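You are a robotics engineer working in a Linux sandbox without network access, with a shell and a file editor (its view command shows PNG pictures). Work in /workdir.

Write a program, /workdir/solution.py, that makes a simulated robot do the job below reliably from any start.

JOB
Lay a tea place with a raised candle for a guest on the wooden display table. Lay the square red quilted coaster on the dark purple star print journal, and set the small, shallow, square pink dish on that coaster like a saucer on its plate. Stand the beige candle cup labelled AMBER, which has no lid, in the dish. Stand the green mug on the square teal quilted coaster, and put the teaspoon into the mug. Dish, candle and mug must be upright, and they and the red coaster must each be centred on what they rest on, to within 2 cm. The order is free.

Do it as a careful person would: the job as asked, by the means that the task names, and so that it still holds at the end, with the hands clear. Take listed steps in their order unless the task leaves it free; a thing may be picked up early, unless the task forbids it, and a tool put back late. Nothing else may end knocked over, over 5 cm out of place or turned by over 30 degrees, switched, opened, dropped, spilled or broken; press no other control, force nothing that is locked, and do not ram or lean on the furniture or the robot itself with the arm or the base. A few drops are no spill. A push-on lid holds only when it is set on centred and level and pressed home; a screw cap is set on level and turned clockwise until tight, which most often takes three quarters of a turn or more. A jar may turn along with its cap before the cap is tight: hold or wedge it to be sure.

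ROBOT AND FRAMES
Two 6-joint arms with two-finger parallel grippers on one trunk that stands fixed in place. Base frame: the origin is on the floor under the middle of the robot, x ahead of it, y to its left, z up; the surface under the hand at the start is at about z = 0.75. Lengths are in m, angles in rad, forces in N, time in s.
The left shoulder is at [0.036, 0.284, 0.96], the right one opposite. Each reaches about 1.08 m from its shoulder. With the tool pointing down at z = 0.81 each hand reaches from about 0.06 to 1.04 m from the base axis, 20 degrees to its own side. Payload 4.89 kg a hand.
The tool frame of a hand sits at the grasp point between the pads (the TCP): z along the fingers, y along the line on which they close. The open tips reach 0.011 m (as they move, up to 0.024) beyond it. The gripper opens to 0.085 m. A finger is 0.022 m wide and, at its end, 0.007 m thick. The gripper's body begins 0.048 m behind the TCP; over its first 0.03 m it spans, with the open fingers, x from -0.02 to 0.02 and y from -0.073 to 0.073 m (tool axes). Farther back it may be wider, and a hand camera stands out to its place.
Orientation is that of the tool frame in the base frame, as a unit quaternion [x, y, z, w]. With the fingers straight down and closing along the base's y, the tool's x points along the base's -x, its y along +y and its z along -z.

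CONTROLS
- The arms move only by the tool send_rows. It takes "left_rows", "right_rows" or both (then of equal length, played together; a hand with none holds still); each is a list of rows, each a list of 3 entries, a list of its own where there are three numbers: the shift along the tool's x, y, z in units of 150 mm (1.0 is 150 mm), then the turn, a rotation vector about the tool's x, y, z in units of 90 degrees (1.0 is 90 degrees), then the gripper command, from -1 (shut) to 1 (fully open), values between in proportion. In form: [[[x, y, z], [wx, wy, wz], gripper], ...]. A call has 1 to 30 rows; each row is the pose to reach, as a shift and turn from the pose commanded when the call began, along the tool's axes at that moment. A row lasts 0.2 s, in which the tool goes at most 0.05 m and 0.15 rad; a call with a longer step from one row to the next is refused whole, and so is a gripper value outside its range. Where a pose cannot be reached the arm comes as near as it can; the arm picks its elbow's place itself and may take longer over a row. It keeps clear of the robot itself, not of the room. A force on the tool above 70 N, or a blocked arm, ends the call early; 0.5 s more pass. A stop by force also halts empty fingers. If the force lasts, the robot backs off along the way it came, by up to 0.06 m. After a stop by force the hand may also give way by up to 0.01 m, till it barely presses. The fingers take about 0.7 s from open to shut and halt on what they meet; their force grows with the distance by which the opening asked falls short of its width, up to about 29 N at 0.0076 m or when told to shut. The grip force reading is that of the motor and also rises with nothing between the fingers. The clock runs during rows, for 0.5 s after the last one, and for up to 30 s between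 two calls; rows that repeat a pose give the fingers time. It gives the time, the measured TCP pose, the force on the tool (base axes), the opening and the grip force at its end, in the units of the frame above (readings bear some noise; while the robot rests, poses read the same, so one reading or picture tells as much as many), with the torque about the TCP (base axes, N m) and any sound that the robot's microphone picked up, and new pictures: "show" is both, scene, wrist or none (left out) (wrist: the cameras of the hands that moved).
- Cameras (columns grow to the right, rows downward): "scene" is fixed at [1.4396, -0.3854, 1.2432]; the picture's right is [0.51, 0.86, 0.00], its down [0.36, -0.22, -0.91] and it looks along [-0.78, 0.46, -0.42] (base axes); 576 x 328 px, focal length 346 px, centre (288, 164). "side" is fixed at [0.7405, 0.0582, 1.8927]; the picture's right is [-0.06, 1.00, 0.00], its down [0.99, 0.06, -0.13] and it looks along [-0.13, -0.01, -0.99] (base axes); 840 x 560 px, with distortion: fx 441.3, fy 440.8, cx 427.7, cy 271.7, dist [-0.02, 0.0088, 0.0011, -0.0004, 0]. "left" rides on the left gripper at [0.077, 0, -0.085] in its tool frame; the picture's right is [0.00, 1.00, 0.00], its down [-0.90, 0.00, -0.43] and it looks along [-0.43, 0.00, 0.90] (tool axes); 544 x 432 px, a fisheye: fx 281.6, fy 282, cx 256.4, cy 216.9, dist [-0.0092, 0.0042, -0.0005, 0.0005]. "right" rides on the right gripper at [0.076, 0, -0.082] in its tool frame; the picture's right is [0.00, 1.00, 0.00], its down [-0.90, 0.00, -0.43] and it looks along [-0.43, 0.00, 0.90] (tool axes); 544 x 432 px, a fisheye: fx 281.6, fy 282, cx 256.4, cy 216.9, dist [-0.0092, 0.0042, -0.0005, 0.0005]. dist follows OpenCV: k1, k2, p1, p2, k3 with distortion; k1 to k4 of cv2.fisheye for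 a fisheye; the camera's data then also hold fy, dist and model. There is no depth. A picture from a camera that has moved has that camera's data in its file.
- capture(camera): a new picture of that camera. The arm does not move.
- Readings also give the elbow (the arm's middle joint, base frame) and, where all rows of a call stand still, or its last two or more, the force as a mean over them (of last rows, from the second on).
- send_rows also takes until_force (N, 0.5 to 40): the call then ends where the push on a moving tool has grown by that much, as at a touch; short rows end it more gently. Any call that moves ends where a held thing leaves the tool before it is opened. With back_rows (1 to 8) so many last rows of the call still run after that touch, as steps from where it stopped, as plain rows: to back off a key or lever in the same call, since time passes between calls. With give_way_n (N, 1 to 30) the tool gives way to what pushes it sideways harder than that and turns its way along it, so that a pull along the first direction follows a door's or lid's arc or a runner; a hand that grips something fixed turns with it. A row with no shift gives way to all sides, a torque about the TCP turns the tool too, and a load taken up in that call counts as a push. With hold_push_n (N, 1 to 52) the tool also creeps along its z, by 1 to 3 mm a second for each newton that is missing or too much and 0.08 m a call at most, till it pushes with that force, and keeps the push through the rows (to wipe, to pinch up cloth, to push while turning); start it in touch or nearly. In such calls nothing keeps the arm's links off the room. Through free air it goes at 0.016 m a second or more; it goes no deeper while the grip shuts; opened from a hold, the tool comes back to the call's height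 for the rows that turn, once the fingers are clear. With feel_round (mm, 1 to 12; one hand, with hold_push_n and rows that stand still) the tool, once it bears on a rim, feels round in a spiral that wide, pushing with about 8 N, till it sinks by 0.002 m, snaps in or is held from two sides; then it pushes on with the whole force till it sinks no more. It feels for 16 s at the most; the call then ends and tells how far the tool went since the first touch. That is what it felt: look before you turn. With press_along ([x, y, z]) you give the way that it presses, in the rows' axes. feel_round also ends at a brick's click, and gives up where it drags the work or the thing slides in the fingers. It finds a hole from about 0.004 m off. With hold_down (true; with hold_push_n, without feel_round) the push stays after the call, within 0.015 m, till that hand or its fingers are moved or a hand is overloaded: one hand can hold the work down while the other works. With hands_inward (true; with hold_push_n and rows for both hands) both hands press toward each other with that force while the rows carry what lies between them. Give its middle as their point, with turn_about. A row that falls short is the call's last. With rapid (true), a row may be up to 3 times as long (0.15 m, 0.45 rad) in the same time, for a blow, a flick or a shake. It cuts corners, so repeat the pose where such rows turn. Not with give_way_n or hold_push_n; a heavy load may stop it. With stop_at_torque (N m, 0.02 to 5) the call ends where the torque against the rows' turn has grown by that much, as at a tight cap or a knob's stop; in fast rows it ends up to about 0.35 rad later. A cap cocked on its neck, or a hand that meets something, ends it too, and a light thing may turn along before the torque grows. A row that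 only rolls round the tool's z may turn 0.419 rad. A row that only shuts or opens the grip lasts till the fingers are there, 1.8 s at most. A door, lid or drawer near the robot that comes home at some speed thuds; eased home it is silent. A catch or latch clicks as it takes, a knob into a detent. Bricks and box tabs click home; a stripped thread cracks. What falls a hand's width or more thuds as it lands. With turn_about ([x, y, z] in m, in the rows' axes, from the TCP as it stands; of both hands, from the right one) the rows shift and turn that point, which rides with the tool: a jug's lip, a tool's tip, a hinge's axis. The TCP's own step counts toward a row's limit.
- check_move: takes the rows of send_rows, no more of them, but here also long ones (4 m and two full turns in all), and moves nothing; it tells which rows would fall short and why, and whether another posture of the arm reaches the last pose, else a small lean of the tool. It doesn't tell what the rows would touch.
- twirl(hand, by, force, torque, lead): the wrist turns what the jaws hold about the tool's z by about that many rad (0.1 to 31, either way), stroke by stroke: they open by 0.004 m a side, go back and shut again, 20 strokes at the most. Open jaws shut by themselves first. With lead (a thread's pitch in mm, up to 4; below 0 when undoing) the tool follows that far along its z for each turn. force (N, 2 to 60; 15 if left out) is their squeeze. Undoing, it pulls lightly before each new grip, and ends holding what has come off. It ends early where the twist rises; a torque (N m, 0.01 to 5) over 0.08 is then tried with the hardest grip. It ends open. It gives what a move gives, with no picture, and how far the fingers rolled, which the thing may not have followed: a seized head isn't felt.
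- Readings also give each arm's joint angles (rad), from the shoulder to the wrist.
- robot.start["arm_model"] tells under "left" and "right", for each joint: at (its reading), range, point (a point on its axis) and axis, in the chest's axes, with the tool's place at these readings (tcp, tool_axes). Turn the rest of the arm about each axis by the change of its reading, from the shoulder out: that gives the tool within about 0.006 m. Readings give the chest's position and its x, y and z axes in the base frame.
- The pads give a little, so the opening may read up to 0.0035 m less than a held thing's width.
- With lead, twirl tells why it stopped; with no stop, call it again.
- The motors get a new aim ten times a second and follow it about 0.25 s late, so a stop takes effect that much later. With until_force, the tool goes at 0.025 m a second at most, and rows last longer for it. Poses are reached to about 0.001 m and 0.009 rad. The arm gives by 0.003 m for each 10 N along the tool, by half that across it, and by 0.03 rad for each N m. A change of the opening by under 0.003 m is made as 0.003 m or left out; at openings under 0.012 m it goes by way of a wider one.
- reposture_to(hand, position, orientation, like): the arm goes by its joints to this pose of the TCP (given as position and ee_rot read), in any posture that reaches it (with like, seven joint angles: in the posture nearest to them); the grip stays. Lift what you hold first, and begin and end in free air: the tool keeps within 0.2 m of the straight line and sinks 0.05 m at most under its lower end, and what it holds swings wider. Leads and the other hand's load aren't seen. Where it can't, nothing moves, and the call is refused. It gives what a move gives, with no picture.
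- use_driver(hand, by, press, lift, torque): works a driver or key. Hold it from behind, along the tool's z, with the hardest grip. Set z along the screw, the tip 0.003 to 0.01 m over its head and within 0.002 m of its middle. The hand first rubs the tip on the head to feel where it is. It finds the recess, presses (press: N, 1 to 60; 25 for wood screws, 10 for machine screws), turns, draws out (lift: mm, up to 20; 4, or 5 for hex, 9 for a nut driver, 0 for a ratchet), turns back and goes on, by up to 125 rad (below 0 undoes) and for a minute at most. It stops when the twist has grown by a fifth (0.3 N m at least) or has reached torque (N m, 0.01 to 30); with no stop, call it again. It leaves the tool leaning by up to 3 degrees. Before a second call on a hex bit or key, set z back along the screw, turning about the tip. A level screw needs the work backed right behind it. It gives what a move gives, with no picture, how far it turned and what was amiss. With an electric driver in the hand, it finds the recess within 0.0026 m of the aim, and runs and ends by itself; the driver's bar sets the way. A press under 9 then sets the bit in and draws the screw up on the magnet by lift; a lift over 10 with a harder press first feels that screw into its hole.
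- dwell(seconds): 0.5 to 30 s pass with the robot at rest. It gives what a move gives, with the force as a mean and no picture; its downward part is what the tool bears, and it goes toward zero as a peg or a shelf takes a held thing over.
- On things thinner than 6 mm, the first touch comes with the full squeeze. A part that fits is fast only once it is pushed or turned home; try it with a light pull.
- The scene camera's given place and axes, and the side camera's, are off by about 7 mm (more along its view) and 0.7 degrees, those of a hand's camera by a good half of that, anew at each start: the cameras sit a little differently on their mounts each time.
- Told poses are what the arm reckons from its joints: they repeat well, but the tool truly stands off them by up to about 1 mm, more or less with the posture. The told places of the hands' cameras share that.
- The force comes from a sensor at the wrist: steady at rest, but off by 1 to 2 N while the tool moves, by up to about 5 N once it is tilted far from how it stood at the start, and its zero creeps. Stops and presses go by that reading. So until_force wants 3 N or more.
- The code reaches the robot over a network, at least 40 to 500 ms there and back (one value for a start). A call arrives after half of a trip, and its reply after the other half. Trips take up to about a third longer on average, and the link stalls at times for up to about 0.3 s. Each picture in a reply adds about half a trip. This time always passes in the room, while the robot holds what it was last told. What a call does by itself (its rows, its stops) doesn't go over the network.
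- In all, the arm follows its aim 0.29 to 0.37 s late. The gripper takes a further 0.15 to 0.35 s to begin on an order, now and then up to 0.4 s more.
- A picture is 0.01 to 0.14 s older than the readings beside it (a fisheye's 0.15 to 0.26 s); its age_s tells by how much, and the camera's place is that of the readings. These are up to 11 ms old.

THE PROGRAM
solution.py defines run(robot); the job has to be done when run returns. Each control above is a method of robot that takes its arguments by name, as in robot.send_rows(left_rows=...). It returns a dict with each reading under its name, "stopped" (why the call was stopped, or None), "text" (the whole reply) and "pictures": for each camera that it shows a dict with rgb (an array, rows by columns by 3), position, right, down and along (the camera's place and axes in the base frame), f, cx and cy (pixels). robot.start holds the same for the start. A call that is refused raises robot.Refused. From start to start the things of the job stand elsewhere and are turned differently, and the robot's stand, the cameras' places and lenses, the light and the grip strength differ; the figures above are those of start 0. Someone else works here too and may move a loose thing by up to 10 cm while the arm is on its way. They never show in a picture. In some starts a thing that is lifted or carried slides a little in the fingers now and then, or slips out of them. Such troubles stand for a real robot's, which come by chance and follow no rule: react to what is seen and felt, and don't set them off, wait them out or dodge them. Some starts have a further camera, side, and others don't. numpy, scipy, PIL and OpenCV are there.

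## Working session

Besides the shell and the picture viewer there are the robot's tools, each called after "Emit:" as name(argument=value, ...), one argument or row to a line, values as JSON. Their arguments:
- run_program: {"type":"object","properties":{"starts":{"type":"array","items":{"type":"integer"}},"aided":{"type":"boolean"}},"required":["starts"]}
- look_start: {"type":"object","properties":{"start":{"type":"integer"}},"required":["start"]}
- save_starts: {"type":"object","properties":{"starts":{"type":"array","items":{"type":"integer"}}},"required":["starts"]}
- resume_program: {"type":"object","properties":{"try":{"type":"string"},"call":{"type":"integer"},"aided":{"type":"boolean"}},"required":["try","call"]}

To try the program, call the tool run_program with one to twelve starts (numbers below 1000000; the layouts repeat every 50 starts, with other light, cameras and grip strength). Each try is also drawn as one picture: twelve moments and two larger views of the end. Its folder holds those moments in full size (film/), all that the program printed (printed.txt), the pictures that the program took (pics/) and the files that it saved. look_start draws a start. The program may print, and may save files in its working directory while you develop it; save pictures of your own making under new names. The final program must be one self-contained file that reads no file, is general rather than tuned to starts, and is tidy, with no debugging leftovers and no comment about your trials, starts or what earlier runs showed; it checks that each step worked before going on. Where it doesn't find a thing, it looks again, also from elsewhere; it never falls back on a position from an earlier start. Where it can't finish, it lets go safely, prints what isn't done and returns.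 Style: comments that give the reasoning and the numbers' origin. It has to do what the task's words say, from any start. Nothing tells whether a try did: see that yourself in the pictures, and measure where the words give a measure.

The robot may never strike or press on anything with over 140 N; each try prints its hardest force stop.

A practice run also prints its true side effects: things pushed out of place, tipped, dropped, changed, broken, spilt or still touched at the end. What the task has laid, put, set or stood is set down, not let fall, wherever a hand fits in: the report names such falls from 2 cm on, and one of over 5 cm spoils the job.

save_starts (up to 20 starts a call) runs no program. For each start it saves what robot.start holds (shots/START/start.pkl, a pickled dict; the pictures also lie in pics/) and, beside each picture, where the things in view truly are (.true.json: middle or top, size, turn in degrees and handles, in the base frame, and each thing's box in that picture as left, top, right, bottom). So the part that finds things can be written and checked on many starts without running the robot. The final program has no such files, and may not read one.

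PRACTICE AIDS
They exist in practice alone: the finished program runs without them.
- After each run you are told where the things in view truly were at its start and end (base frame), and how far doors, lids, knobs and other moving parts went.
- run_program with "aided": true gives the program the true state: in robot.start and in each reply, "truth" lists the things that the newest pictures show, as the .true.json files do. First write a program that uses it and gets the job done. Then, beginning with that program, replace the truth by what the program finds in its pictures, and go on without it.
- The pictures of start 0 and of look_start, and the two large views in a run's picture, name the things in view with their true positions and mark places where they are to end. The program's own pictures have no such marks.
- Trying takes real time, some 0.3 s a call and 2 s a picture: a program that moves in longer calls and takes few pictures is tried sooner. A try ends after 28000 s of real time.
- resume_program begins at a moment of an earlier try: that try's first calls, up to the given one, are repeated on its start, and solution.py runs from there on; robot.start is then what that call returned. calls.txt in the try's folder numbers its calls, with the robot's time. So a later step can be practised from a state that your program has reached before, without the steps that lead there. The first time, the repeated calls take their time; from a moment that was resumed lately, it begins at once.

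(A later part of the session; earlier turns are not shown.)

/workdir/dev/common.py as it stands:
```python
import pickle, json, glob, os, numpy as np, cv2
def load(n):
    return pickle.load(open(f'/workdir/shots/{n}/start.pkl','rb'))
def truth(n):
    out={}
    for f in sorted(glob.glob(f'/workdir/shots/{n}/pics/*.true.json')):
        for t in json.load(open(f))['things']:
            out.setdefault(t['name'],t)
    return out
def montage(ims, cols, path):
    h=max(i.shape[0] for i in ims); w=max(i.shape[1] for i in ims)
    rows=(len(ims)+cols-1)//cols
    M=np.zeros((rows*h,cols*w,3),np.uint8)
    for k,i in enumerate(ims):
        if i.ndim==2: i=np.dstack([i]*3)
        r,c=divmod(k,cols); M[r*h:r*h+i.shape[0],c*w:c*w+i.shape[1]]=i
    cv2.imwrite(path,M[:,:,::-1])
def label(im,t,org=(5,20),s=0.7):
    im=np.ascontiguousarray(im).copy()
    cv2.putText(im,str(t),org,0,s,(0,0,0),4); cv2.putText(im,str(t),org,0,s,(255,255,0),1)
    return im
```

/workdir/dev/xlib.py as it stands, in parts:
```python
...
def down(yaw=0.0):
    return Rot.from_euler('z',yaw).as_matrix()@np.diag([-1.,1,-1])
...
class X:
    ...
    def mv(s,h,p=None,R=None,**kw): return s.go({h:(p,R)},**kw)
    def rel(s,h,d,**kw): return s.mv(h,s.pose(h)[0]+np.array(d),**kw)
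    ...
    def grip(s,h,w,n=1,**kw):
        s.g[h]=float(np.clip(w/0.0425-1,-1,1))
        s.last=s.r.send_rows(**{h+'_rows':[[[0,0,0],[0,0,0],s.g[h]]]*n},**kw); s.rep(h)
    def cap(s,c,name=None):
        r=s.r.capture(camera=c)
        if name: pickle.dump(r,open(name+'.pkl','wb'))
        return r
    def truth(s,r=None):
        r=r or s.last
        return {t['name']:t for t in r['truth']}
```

Emit:
run_program(
  starts=[14],
  aided=true,
)

```text
start 14: the program ran to its end; ended at 36 s after 31 calls; force stops 0; side effects: none; picture: runs/004_start14/film.png
truly, at the start (base frame, m): quilted blossom print coaster middle [0.472, 0.203, 0.752], turned -5.0 degrees; cloth-bound star print journal middle [0.7, 0.206, 0.758], turned 72.0 degrees; pin dish middle [0.991, -0.009, 0.761], turned -115.0 degrees; scented candle middle [0.962, 0.177, 0.794], turned -157.0 degrees; mug middle [0.649, -0.082, 0.797], turned -90.0 degrees; quilted tiger print coaster middle [0.505, 0.006, 0.752], turned 90.0 degrees; teaspoon middle [0.431, -0.293, 0.757], turned 88.0 degrees; folded orange grove print pyjama shorts middle [0.566, 0.449, 0.802], turned -92.0 degrees; folded orange grove print pyjama shorts middle [0.561, 0.446, 0.781], turned -90.0 degrees; quilted tiger print clutch middle [0.891, 0.511, 1.034], turned -93.0 degrees; folded orange grove print pyjama shorts middle [0.556, 0.449, 0.76], turned -92.0 degrees; thank-you card middle [0.74, -0.36, 0.75], turned -92.0 degrees; thank-you card middle [0.74, -0.25, 0.75], turned -88.0 degrees; ticket roll middle [0.75, -0.1, 0.778], turned -90.0 degrees; embossing press lever middle [1.006, -0.41, 1.013], turned to -0.0 degrees (shut 0.0, open 58.0); security tag pin middle [0.865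, -0.342, 0.765], turned -90.0 degrees
truly, at the end (base frame, m): quilted blossom print coaster middle [0.7, 0.205, 0.768], turned -5.0 degrees; cloth-bound star print journal middle [0.7, 0.206, 0.758], turned 72.0 degrees; pin dish middle [0.991, -0.009, 0.761], turned -115.0 degrees; scented candle middle [0.962, 0.177, 0.794], turned -157.0 degrees; mug middle [0.649, -0.082, 0.797], turned -90.0 degrees; quilted tiger print coaster middle [0.505, 0.006, 0.752], turned 90.0 degrees; teaspoon middle [0.431, -0.293, 0.757], turned 88.0 degrees; folded orange grove print pyjama shorts middle [0.566, 0.45, 0.802], turned -92.0 degrees; folded orange grove print pyjama shorts middle [0.561, 0.446, 0.781], turned -90.0 degrees; ticket roll middle [0.75, -0.1, 0.778], turned -90.0 degrees; folded orange grove print pyjama shorts middle [0.556, 0.449, 0.76], turned -92.0 degrees; star print scrunchie middle [0.794, 0.548, 0.765], turned -90.0 degrees; quilted tiger print clutch middle [0.891, 0.511, 1.034], turned -93.0 degrees; quilted tiger print tote bag middle [0.976, 0.518, 1.053], turned -93.0 degrees; thank-you card middle [0.74, -0.25, 0.75], turned -88.0 degrees
truly, parts that move: embossing press lever turns from 0 (shut) to 58 (open) degrees: -0 at the start, -0 to -0 on the way, -0 at the end
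 the tool's z of: [1.396, -4.712]
right joints allow a turn about the tool's z of: [3.665, -2.269]
chest position: [0.0, 0.0, 0.9599]
chest axes: [[1.0, 0.0, 0.0], [0.0, 1.0, 0.0], [0.0, 0.0, 1.0]]
{'name': 'quilted blossom print coaster', 'centre': [0.472, 0.203, 0.782], 'size': [0.14, 0.14, 0.005], 'yaw': -5.0, 'tilt': 0, 'foot_top_z': [0.779, 0.785]}
t30.3 left [0.7072, 0.2861, 0.7993] err [ 0.1 -0.2 -0.8] F [1.1, 6.1, -0.4] T [0.1, -0.05, 0.0] w 0.0604 0.4 None
t30.3 right [0.693, 0.1251, 0.7994] err [ 0.3 -0.2  0.4] F [-0.5, -6.3, -0.2] T [-0.11, 0.17, 0.15] w 0.0604 0.5 None
time: 30.3
left_position: [0.7072, 0.2861, 0.7993]
left_ee_rot: [0.736, 0.677, 0.003, -0.003]
left_force: [1.1, 6.1, -0.4]
left_mean force: [1.08, 5.83, -0.44]
left_torque: [0.1, -0.05, 0.0]
left_width: 0.0604
left_grip_force: 0.4
left_joint angles: [0.002, 0.641, 0.0, 1.656, 2.297, 1.578, -1.653]
left_elbow: [0.3141, 0.412, 1.3011]
right_position: [0.693, 0.1251, 0.7994]
right_ee_rot: [-0.676, 0.737, -0.003, -0.003]
right_force: [-0.5, -6.3, -0.2]
right_mean force: [-0.45, -5.98, -0.03]
right_torque: [-0.11, 0.17, 0.15]
right_width: 0.0604
right_grip_force: 0.5
right_joint angles: [0.552, 1.016, 0.0, 0.927, 1.937, 1.578, -0.934]
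right_elbow: [0.3639, -0.2251, 1.1839]
left joints allow a turn about the tool's z of: [1.396, -4.712]
right joints allow a turn about the tool's z of: [3.84, -2.094]
chest position: [0.0, 0.0, 0.9599]
chest axes: [[1.0, 0.0, 0.0], [0.0, 1.0, 0.0], [0.0, 0.0, 1.0]]
{'name': 'quilted blossom print coaster', 'centre': [0.701, 0.206, 0.782], 'size': [0.14, 0.14, 0.005], 'yaw': -5.0, 'tilt': 0, 'foot_top_z': [0.779, 0.784]}
t33.1 left [0.7071, 0.2859, 0.786] err [-0.1 -0.2 -0.3] F [1.1, 5.7, 0.6] T [0.09, 0.02, -0.01] w 0.0604 0.7 None
t33.1 right [0.6929, 0.125, 0.7861] err [-0.1 -0.1 -0.3] F [-0.7, -6.1, -0.2] T [-0.07, 0.08, 0.12] w 0.0604 0.1 None
t34.0 left [0.7077, 0.2953, 0.7861] err [-0.3 -2.3  0.1] F [-0.3, -1.3, 0.4] T [0.07, 0.02, 0.06] w 0.0604 0.6 None
t34.0 right [0.6915, 0.1168, 0.7861] err [-0.5  2.4  0.1] F [0.5, 0.1, -0.1] T [-0.02, 0.11, 0.01] w 0.0604 0.1 None
t35.5 left [0.708, 0.2981, 0.9003] err [-0.   0.5  0.3] F [0.1, 0.5, -0.6] T [-0.08, 0.03, -0.01] w 0.0604 0.0 None
t35.5 right [0.6918, 0.1139, 0.9003] err [-0.2 -0.5  0.3] F [0.7, 0.0, 0.0] T [-0.01, 0.12, 0.0] w 0.06 0.0 None
{'name': 'quilted blossom print coaster', 'centre': [0.7, 0.205, 0.768], 'size': [0.14, 0.14, 0.005], 'yaw': -5.0, 'tilt': 0, 'foot_top_z': [0.766, 0.771]}
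```

```bash
cd /workdir; grep '^t[0-9]' runs/004_start14/printed.txt | cut -c1-200| head -24; cat > dev/mont.py <<'E'
import sys
from common import *
run=sorted(glob.glob(f'/workdir/runs/{int(sys.argv[1]):03d}_*'))[0]
fs=[sorted(glob.glob(f'{run}/pics/{int(a):03d}_*.png'))[0] for a in sys.argv[3:]] if len(sys.argv)>3 else [f for f in sorted(glob.glob(run+'/pics/*.png')) if '/000_' not in f]
montage([label(cv2.imread(f)[:,:,::-1],os.path.basename(f)[:-4]) for f in fs],int(sys.argv[2]),'/workdir/view/a.png')
E
ls runs/004_start14/pics/*.png; cd dev; python3 -c "
from common import *
fs=sorted(glob.glob('../runs/004_start14/pics/*.png'))[4:]
montage([label(cv2.imread(f)[:,:,::-1],f[-12:]) for f in [fs[i] for i in (0,1,2,9,10,11)]],3,'../view/a.png')"
```

```text
t1.3 left [0.6413, 0.2866, 1.0603] err None F [0.1, 0.1, -0.1] T [-0.02, 0.02, 0.01] w 0.0604 0.1 None
t2.7 right [0.628, -0.3099, 1.0889] err None F [-0.2, 0.1, 0.1] T [-0.02, -0.04, 0.0] w 0.06 0.0 None
t6.2 left [0.4819, 0.3227, 0.95] err [-0.6  0.2  0. ] F [0.2, 0.1, -0.1] T [-0.02, 0.04, 0.0] w 0.0604 0.0 None
t6.2 right [0.4615, 0.0839, 0.9497] err [-0.   0.4 -0.3] F [0.6, -0.4, 0.3] T [0.07, 0.08, 0.01] w 0.06 0.0 None
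t8.4 left [0.48, 0.292, 0.7996] err [ 0.2  0.3 -0.4] F [-0.1, 0.0, 0.3] T [0.0, -0.02, -0.01] w 0.0604 0.1 None
t8.4 right [0.4639, 0.1146, 0.8005] err [-0.3  0.3  0.5] F [0.6, -0.6, -0.3] T [0.08, 0.09, 0.0] w 0.0604 0.1 None
t9.7 left [0.4796, 0.2918, 0.7802] err [-0.2  0.1  0.2] F [0.0, 0.1, -0.4] T [-0.03, 0.0, 0.0] w 0.0604 0.0 None
t9.7 right [0.4646, 0.1148, 0.7795] err [ 0.4  0.5 -0.5] F [0.7, -0.3, -0.2] T [0.04, 0.11, 0.0] w 0.06 0.0 None
t12.8 left [0.4796, 0.2921, 0.7691] err [0.  0.3 8.9] F [0.3, 0.3, 0.5] T [-0.06, 0.05, 0.01] w 0.0604 0.1 stopped in row 9 (left hand): the force on the tool changed by as much as was asked; the comm
t14.0 left [0.4798, 0.2919, 0.77] err [ 0.2 -0.2 -0.1] F [0.5, 0.6, -0.3] T [-0.1, 0.09, 0.0] w 0.0604 0.1 None
t16.4 right [0.4651, 0.115, 0.769] err [0.5 0.3 9.4] F [0.9, -0.2, -0.2] T [0.02, 0.14, 0.01] w 0.0604 0.1 stopped in row 9 (right hand): the force on the tool changed by as much as was asked; the com
t17.5 right [0.4649, 0.115, 0.77] err [-0.2  0.   0. ] F [0.3, -0.2, -0.2] T [0.02, 0.05, 0.02] w 0.0604 0.0 None
t18.5 left [0.4789, 0.285, 0.7699] err [-0.2  0.3 -0.2] F [0.3, 0.4, 0.2] T [-0.06, 0.05, 0.0] w 0.0604 0.0 None
t18.5 right [0.4643, 0.1209, 0.7699] err [-0.6 -0.4 -0.1] F [0.2, -0.1, -0.2] T [0.03, 0.04, 0.0] w 0.0604 0.1 None
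t21.4 left [0.4793, 0.2832, 0.7702] err [ 0.4 -1.8  0.3] F [1.4, 6.1, -0.3] T [0.03, 0.08, 0.0] w 0.0604 0.0 None
t21.4 right [0.465, 0.1221, 0.7698] err [ 0.7  1.2 -0.1] F [-0.8, -5.5, 1.1] T [0.01, 0.08, 0.05] w 0.0604 0.3 None
t23.9 left [0.4791, 0.2833, 0.8001] err [-0.2  0.1 -0.1] F [1.0, 4.2, -1.1] T [0.0, 0.02, 0.01] w 0.0604 0.1 None
t23.9 right [0.4647, 0.1223, 0.799] err [-0.3  0.2 -0.8] F [-0.3, -3.6, -0.3] T [-0.08, 0.09, 0.05] w 0.0604 0.4 None
t30.3 left [0.7072, 0.2861, 0.7993] err [ 0.1 -0.2 -0.8] F [1.1, 6.1, -0.4] T [0.1, -0.05, 0.0] w 0.0604 0.4 None
t30.3 right [0.693, 0.1251, 0.7994] err [ 0.3 -0.2  0.4] F [-0.5, -6.3, -0.2] T [-0.11, 0.17, 0.15] w 0.0604 0.5 None
t33.1 left [0.7071, 0.2859, 0.786] err [-0.1 -0.2 -0.3] F [1.1, 5.7, 0.6] T [0.09, 0.02, -0.01] w 0.0604 0.7 None
t33.1 right [0.6929, 0.125, 0.7861] err [-0.1 -0.1 -0.3] F [-0.7, -6.1, -0.2] T [-0.07, 0.08, 0.12] w 0.0604 0.1 None
t34.0 left [0.7077, 0.2953, 0.7861] err [-0.3 -2.3  0.1] F [-0.3, -1.3, 0.4] T [0.07, 0.02, 0.06] w 0.0604 0.6 None
t34.0 right [0.6915, 0.1168, 0.7861] err [-0.5  2.4  0.1] F [0.5, 0.1, -0.1] T [-0.02, 0.11, 0.01] w 0.0604 0.1 None
runs/004_start14/pics/000_left.png
runs/004_start14/pics/000_right.png
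runs/004_start14/pics/000_scene.png
runs/004_start14/pics/000_side.png
runs/004_start14/pics/007_left.png
runs/004_start14/pics/008_right.png
runs/004_start14/pics/009_scene.png
runs/004_start14/pics/010_side.png
runs/004_start14/pics/017_left.png
runs/004_start14/pics/018_right.png
runs/004_start14/pics/022_left.png
runs/004_start14/pics/023_right.png
runs/004_start14/pics/024_scene.png
runs/004_start14/pics/027_left.png
runs/004_start14/pics/028_right.png
runs/004_start14/pics/029_scene.png
runs/004_start14/pics/033_left.png
runs/004_start14/pics/034_right.png
runs/004_start14/pics/035_scene.png
```

View /workdir/view/a.png

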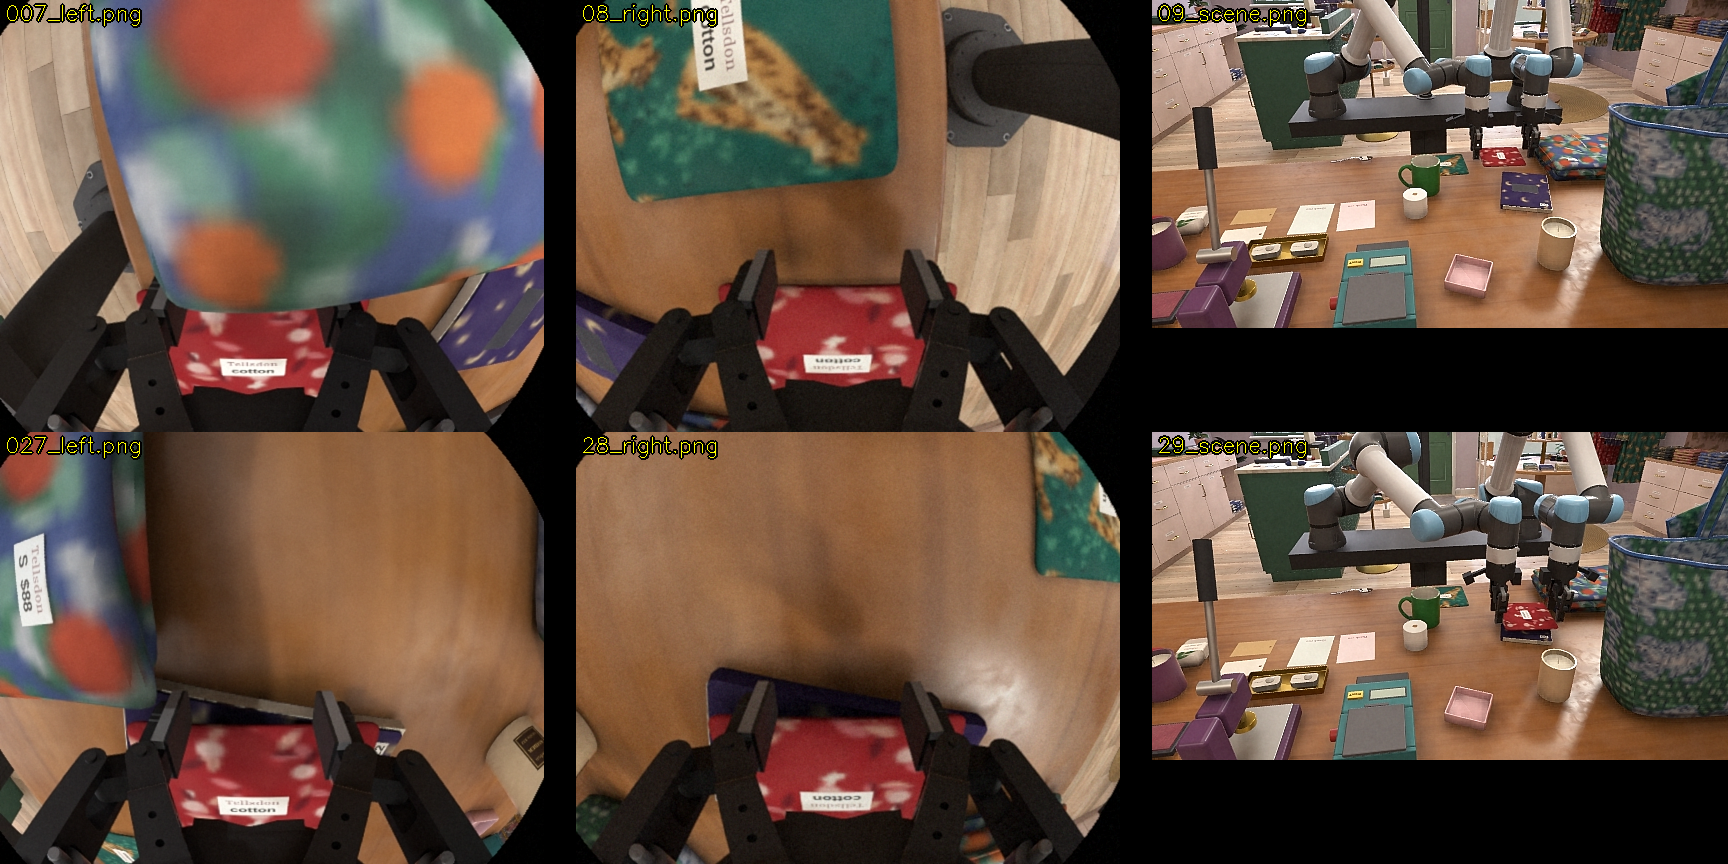

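```bash
cd /workdir; cat > solution.py <<'E'
import sys,os
sys.path.insert(0,'/workdir/dev')
from xlib import *
def look(pos,target,up=(0,0,1)):
    # tool pose whose camera stands at pos and looks at target
    a=np.array(target,float)-pos; a/=np.linalg.norm(a); r=np.cross(a,up); r/=np.linalg.norm(r); d=np.cross(a,r)
    C=np.array([[0,1,0],[-0.903,0,-0.43],[-0.43,0,0.903]])
    R=np.array([r,d,a]).T@C
    return np.array(pos)-R@[0.077,0,-0.084],R
def run(robot):
    x=X(robot); T=x.truth()
    x.mv('left',[0.6,0.15,1.0],down(np.pi/2))
    p,R=look(np.array([0.6,-0.2,1.1]),[0.6,0.15,1.09]); x.mv('right',p,R,hold=2); x.cap('right','a')
    for k,(yaw,w) in enumerate([(0,0.085),(-np.pi/2,0.085),(-np.pi/2,0.04),(-np.pi/2,0.0)]):
        x.grip('left',w); x.mv('left',[0.6,0.15,1.0],down(yaw),hold=2); x.cap('right')
    x.grip('left',0.085)
    x.mv('left',[0.45,0.4,1.1],down(0))
    s=np.array(T['teaspoon']['centre'])
    x.mv('right',[0.5,-0.2,1.0],down(0))
    p,R=look(s+[-0.001,0,0.16],s); x.mv('right',p,R,hold=2); x.cap('right')
    p,R=look(s+[-0.13,0,0.11],s-[0,0,0.02]); x.mv('right',p,R,hold=2); x.cap('right')
    x.mv('right',[0.6,-0.1,1.0],down(0))
    for name in ['mug','pin dish']:
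        s=np.array(T[name]['centre'])
        p,R=look(s+[-0.001,0,0.19],s); x.mv('right',p,R,hold=2); x.cap('right')
    x.rel('right',[0,0,0.1]); x.mv('right',[0.5,-0.3,1.1],down(0))
    s=np.array(T['scented candle']['centre'])
    p,R=look(s+[-0.001,0,0.21],s); x.mv('left',[0.6,0.15,1.05]); x.mv('left',p,R,hold=2); x.cap('left')
    p,R=look(s+[-0.18,0,0.1],s); x.mv('left',p+[0,0,0.05],R); x.mv('left',p,R,hold=2); x.cap('left')
    s=np.array(T['pin dish']['centre']); x.rel('left',[0,0,0.1])
    p,R=look(s+[-0.13,0.13,0.12],s); x.mv('left',p+[0,0,0.05],R); x.mv('left',p,R,hold=2); x.cap('left')
E
```

```text
(no output)
```

Emit:
run_program(
  starts=[8],
  aided=true,
)

```text
start 8: the program ran to its end; ended at 82 s after 39 calls; force stops 0; side effects: none; picture: runs/005_start8/film.png
truly, at the start (base frame, m): quilted blossom print coaster middle [0.418, 0.121, 0.752], turned 180.0 degrees; cloth-bound star print journal middle [0.642, 0.12, 0.758], turned 87.0 degrees; pin dish middle [0.851, -0.06, 0.761], turned 177.0 degrees; scented candle middle [0.8, 0.119, 0.794], turned 167.0 degrees; mug middle [0.563, -0.132, 0.797], turned -90.0 degrees; quilted tiger print coaster middle [0.42, -0.05, 0.752], turned -90.0 degrees; teaspoon middle [0.442, -0.267, 0.757], turned 167.0 degrees; quilted tiger print clutch middle [0.791, 0.461, 1.034], turned -93.0 degrees; folded orange grove print pyjama shorts middle [0.466, 0.399, 0.802], turned -92.0 degrees; ticket roll middle [0.65, -0.15, 0.778], turned -90.0 degrees; folded orange grove print pyjama shorts middle [0.461, 0.396, 0.781], turned -90.0 degrees; thank-you card middle [0.64, -0.3, 0.75], turned -88.0 degrees; folded orange grove print pyjama shorts middle [0.456,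 0.399, 0.76], turned -92.0 degrees; thank-you card middle [0.64, -0.41, 0.75], turned -92.0 degrees; quilted tiger print tote bag middle [0.876, 0.468, 1.053], turned -93.0 degrees; star print scrunchie middle [0.694, 0.498, 0.765], turned -90.0 degrees
truly, at the end (base frame, m): quilted blossom print coaster middle [0.418, 0.121, 0.752], turned 180.0 degrees; cloth-bound star print journal middle [0.642, 0.12, 0.758], turned 87.0 degrees; pin dish middle [0.851, -0.06, 0.761], turned 177.0 degrees; scented candle middle [0.8, 0.119, 0.794], turned 167.0 degrees; mug middle [0.563, -0.132, 0.797], turned -90.0 degrees; quilted tiger print coaster middle [0.42, -0.05, 0.752], turned -90.0 degrees; teaspoon middle [0.442, -0.267, 0.757], turned 167.0 degrees; ticket roll middle [0.65, -0.15, 0.778], turned -90.0 degrees; thank-you card middle [0.64, -0.3, 0.75], turned -88.0 degrees; ticket printer middle [0.91, -0.23, 0.795], turned -90.0 degrees; thank-you card middle [0.64, -0.41, 0.75], turned -92.0 degrees; ticket printer print key middle [0.916, -0.268, 0.842], slid to -0.0 (shut 0.0, open 0.002); ticket printer lid middle [0.994, -0.23, 0.844], turned to -0.0 degrees (shut 0.0, open 105.0); ticket roll middle [0.986, -0.23, 0.805], turned 0.0 degrees; quilted tiger print clutch middle [0.791, 0.461, 1.034], turned -93.0 degrees; quilted tiger print tote bag middle [0.876, 0.468, 1.053], turned -93.0 degrees
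truly, parts that move: ticket printer print key slides from 0 (shut) to 2 (open) mm: -0 at the start, -0 to -0 on the way, -0 at the end; ticket printer lid turns from 0 (shut) to 105 (open) degrees: -0 at the start, -0 to -0 on the way, -0 at the end
0.1506, 0.9994] err [ 0.6  0.6 -0.6] F [0.4, -0.3, -0.1] T [0.05, 0.05, 0.01] w 0.0408 0.2 None
t24.4 left [0.6006, 0.1506, 1.0006] err None F [0.1, -0.2, -0.4] T [0.04, 0.0, 0.01] w 0.0 29.1 None
t25.8 left [0.6001, 0.1494, 0.9995] err [ 0.1 -0.6 -0.5] F [0.6, 0.1, -0.1] T [-0.03, 0.1, 0.02] w 0.0 29.3 None
t28.1 left [0.6001, 0.1495, 0.9995] err None F [0.5, 0.2, 0.7] T [-0.02, 0.07, 0.0] w 0.0848 0.1 None
t31.7 left [0.4488, 0.3997, 1.0994] err [-1.2 -0.3 -0.6] F [0.2, -0.5, -0.3] T [0.08, 0.02, 0.01] w 0.0848 0.0 None
t36.5 right [0.5002, -0.1996, 0.9997] err [ 0.2  0.4 -0.3] F [1.2, -0.5, 0.5] T [0.07, 0.15, 0.01] w 0.0852 0.0 None
t42.7 right [0.4122, -0.2674, 0.8141] err [ 3.9 -0.4  6.3] F [0.1, 0.3, 0.4] T [0.0, 0.03, 0.01] w 0.0852 0.1 None
t44.0 right [0.4094, -0.268, 0.8118] err [44.  -1.  45.5] F [0.9, -0.2, 1.4] T [0.04, 0.19, 0.04] w 0.0852 0.0 None
t50.2 right [0.6007, -0.0998, 0.9996] err [ 0.7  0.2 -0.4] F [-0.3, -0.2, 0.0] T [0.01, -0.05, 0.01] w 0.0852 0.0 None
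t56.0 right [0.5385, -0.1305, 0.8914] err [ 9.3  1.5 13.5] F [0.2, -0.1, 1.0] T [0.03, 0.08, 0.02] w 0.0852 0.0 None
t57.3 right [0.5495, -0.129, 0.8901] err [-267.7  -69.    48.2] F [-0.2, -0.5, 0.9] T [0.06, 0.02, 0.05] w 0.0852 0.1 None
t58.9 right [0.5488, -0.1293, 0.9901] err [-0.7 -0.3  0. ] F [0.7, 0.3, 1.2] T [-0.04, 0.16, -0.01] w 0.0852 0.1 None
t64.5 right [0.501, -0.3014, 1.099] err [ 1.  -1.4 -1. ] F [0.0, 0.5, -0.1] T [-0.06, 0.0, 0.0] w 0.0852 0.1 None
t67.3 left [0.6014, 0.1508, 1.0495] err [ 1.4  0.8 -0.5] F [0.5, -0.1, 0.6] T [0.03, 0.07, 0.0] w 0.0848 0.1 None
t73.9 left [0.7657, 0.12, 0.8943] err [-0.4  1.  -0.6] F [0.5, 0.1, 0.1] T [-0.04, 0.08, 0.0] w 0.0848 0.1 None
t76.4 left [0.7204, 0.1198, 0.8746] err [21.4  0.8 12.7] F [2.1, -0.5, -2.8] T [-0.08, -0.25, 0.02] w 0.0848 0.0 stopped in row 9 (left hand): the arm was blocked (forearm on something outside); the commanded pose is now the measured one
t77.4 left [0.7198, 0.1199, 0.8738] err [20.8  0.9 61.9] F [2.7, -0.2, -4.0] T [-0.12, -0.36, -0.01] w 0.0848 0.1 stopped in row 2 (left hand): the arm was blocked; the commanded pose is now the measured one
t79.1 left [0.7194, 0.1196, 0.9738] err [-0.4 -0.3  0. ] F [2.5, -0.1, -3.1] T [-0.1, -0.27, -0.03] w 0.0848 0.0 None
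t80.5 left [0.7351, 0.0891, 0.9367] err [-37.5  70.7  93.2] F [2.4, 0.0, -2.9] T [-0.21, -0.28, -0.13] w 0.0848 0.0 None
t81.7 left [0.7407, 0.0753, 0.9133] err [-31.9  56.9 119.8] F [2.2, -0.2, -2.0] T [-0.19, -0.16, -0.11] w 0.0848 0.0 None
```

```bash
cd /workdir; grep '^t[0-9]' runs/005_start8/printed.txt | cut -c1-150| head -12; cd dev; python3 -c "
from common import *
fs=sorted(glob.glob('../runs/005_start8/pics/*.png'))[4:]
print(fs)
montage([label(cv2.imread(f)[:,:,::-1],f[-12:]) for f in fs],4,'../view/a.png')"
```

```text
t3.6 left [0.6001, 0.1497, 1.0002] err [ 0.1 -0.3  0.2] F [0.1, 0.1, 0.7] T [0.0, 0.01, 0.02] w 0.0852 0.0 None
t8.8 right [0.6001, -0.0921, 1.0637] err [ 0.1 -0.1  0.2] F [-2.5, -1.8, 3.3] T [-0.46, 0.08, -0.28] w 0.0852 0.0 None
t10.1 left [0.6, 0.1497, 1.0003] err None F [0.1, 0.4, 0.2] T [-0.05, 0.03, 0.0] w 0.0852 0.1 None
t14.1 left [0.6, 0.1497, 1.0002] err [ 0.  -0.3  0.2] F [-0.3, -0.1, 0.0] T [0.01, -0.04, 0.01] w 0.0852 0.1 None
t15.3 left [0.6, 0.1497, 1.0002] err None F [-0.2, 0.1, 0.3] T [-0.01, -0.03, 0.01] w 0.0852 0.0 None
t19.3 left [0.5996, 0.1504, 0.9993] err [-0.4  0.4 -0.7] F [0.0, -0.7, -0.2] T [0.1, 0.0, 0.01] w 0.0852 0.1 None
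t21.2 left [0.5996, 0.1504, 0.9993] err None F [0.3, -0.7, -0.2] T [0.11, 0.04, 0.0] w 0.0408 0.0 None
t22.6 left [0.6006, 0.1506, 0.9994] err [ 0.6  0.6 -0.6] F [0.4, -0.3, -0.1] T [0.05, 0.05, 0.01] w 0.0408 0.2 None
t24.4 left [0.6006, 0.1506, 1.0006] err None F [0.1, -0.2, -0.4] T [0.04, 0.0, 0.01] w 0.0 29.1 None
t25.8 left [0.6001, 0.1494, 0.9995] err [ 0.1 -0.6 -0.5] F [0.6, 0.1, -0.1] T [-0.03, 0.1, 0.02] w 0.0 29.3 None
t28.1 left [0.6001, 0.1495, 0.9995] err None F [0.5, 0.2, 0.7] T [-0.02, 0.07, 0.0] w 0.0848 0.1 None
t31.7 left [0.4488, 0.3997, 1.0994] err [-1.2 -0.3 -0.6] F [0.2, -0.5, -0.3] T [0.08, 0.02, 0.01] w 0.0848 0.0 None
['../runs/005_start8/pics/004_right.png', '../runs/005_start8/pics/008_right.png', '../runs/005_start8/pics/012_right.png', '../runs/005_start8/pics/015_right.png', '../runs/005_start8/pics/019_right.png', '../runs/005_start8/pics/026_right.png', '../runs/005_start8/pics/028_right.png', '../runs/005_start8/pics/033_right.png', '../runs/005_start8/pics/035_right.png', '../runs/005_start8/pics/042_left.png', '../runs/005_start8/pics/045_left.png', '../runs/005_start8/pics/050_left.png']
```

View /workdir/view/a.png

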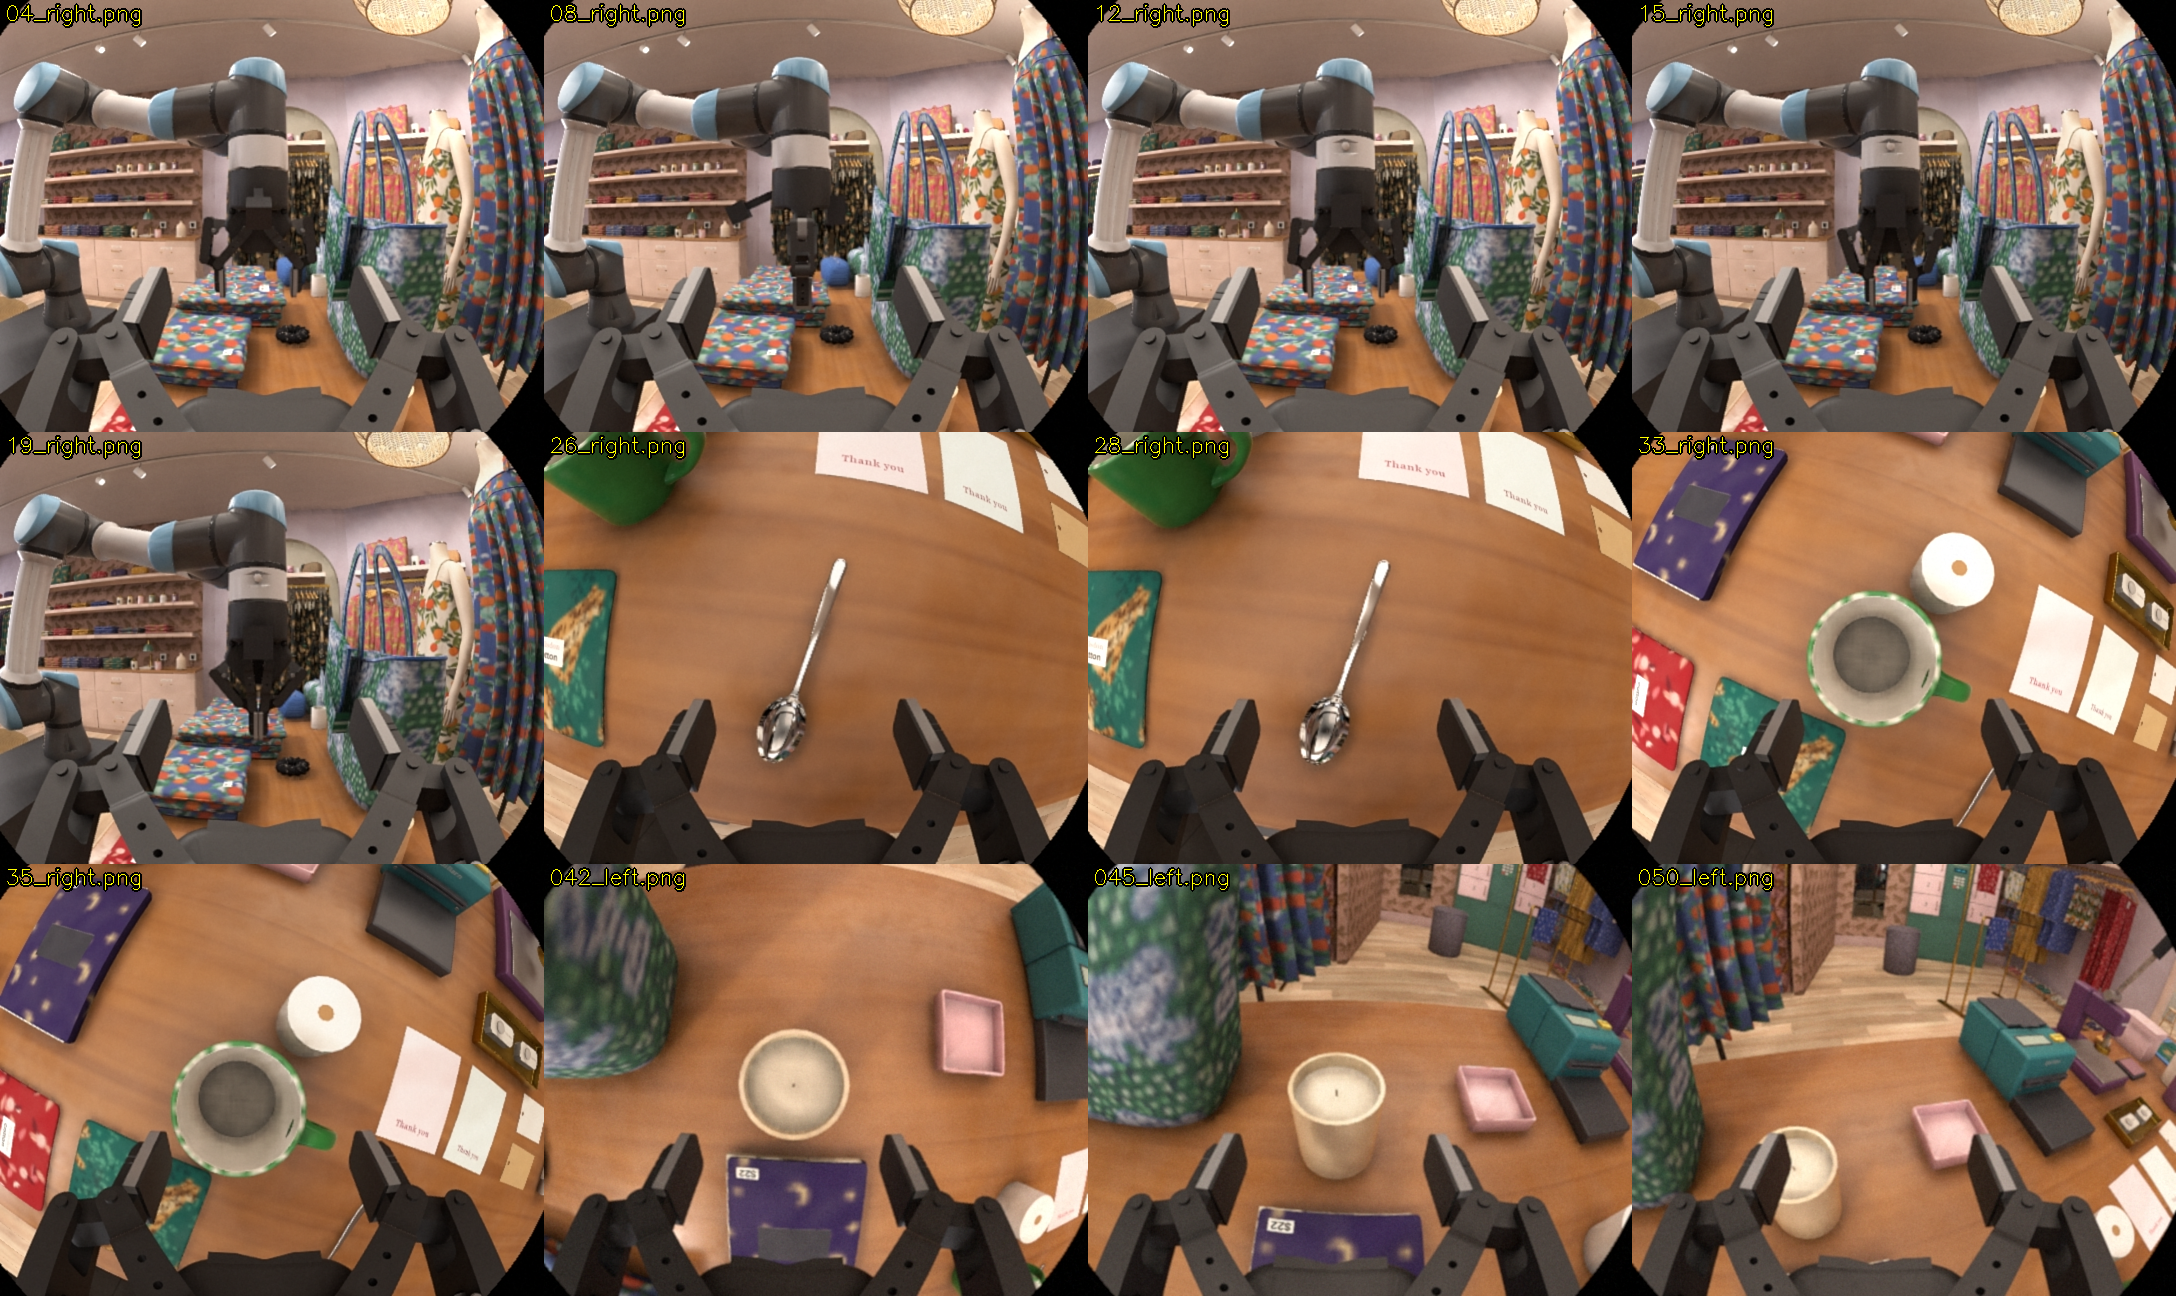

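```bash
cd /workdir/dev; cat >> common.py <<'E'
def pic(run,k):
    d=sorted(glob.glob(f'/workdir/runs/{run:03d}_*'))[0]
    f=sorted(glob.glob(f'{d}/pics/{k:03d}_*.png'))[0]
    p={a:(np.array(b) if isinstance(b,list) else b) for a,b in json.load(open(f[:-4]+'.json')).items()}
    p['rgb']=cv2.imread(f)[:,:,::-1].copy(); return p
def proj(p,X):
    d=(X-p['position'])@np.array([p['right'],p['down'],p['along']]).T
    r=np.hypot(d[...,0],d[...,1]); th=np.arctan2(r,d[...,2]); k=p['dist']; t2=th*th
    s=th*(1+t2*(k[0]+t2*(k[1]+t2*(k[2]+t2*k[3]))))/np.maximum(r,1e-9)
    return np.stack([p['f']*s*d[...,0]+p['cx'],p['fy']*s*d[...,1]+p['cy']],-1)
def plane(p,o,u,v,ur,vr,res,grid=0.01,gamma=1):
    a=np.arange(ur[0],ur[1],res); b=np.arange(vr[0],vr[1],res)
    X=np.array(o)+a[None,:,None]*np.array(u)+b[:,None,None]*np.array(v)
    q=proj(p,X).astype(np.float32)
    im=cv2.remap(p['rgb'],q[...,0],q[...,1],cv2.INTER_CUBIC)
    im=(255*(im/255.)**gamma).astype(np.uint8)
    if grid:
      for i in range(int(np.ceil(ur[0]/grid)),int(ur[1]/grid)+1):
        for j in range(int(np.ceil(vr[0]/grid)),int(vr[1]/grid)+1):
            cv2.circle(im,(round((i*grid-ur[0])/res),round((j*grid-vr[0])/res)),2 if (i%5==0 and j%5==0) else 1,(255,0,0) if (i==0 or j==0) else (0,255,255),-1)
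    return im
E
python3 -c "
from common import *
ims=[plane(pic(5,k),[0.6,0.15,1.0],[1,0,0],[0,0,-1],(-0.11,0.09),(-0.32,0.04),0.0005,gamma=0.5) for k in (4,8,15,19)]
montage(ims,4,'../view/a.png')
ims=[plane(pic(5,33),[0.563,-0.114,0.845],[1,0,0],[0,-1,0],(-0.06,0.06),(-0.05,0.09),0.0003,grid=0.005),
plane(pic(5,42),[0.8,0.119,0.838],[1,0,0],[0,-1,0],(-0.06,0.06),(-0.06,0.06),0.0003,grid=0.005),
plane(pic(5,42),[0.851,-0.06,0.772],[1,0,0],[0,-1,0],(-0.06,0.06),(-0.06,0.06),0.0003,grid=0.005),
plane(pic(5,45),[0.8,0.119,0.75],[0,-1,0],[0,0,-1],(-0.06,0.06),(-0.11,0.03),0.0003,grid=0.005)]
montage(ims,4,'../view/b.png')
"
```

```text
(no output)
```

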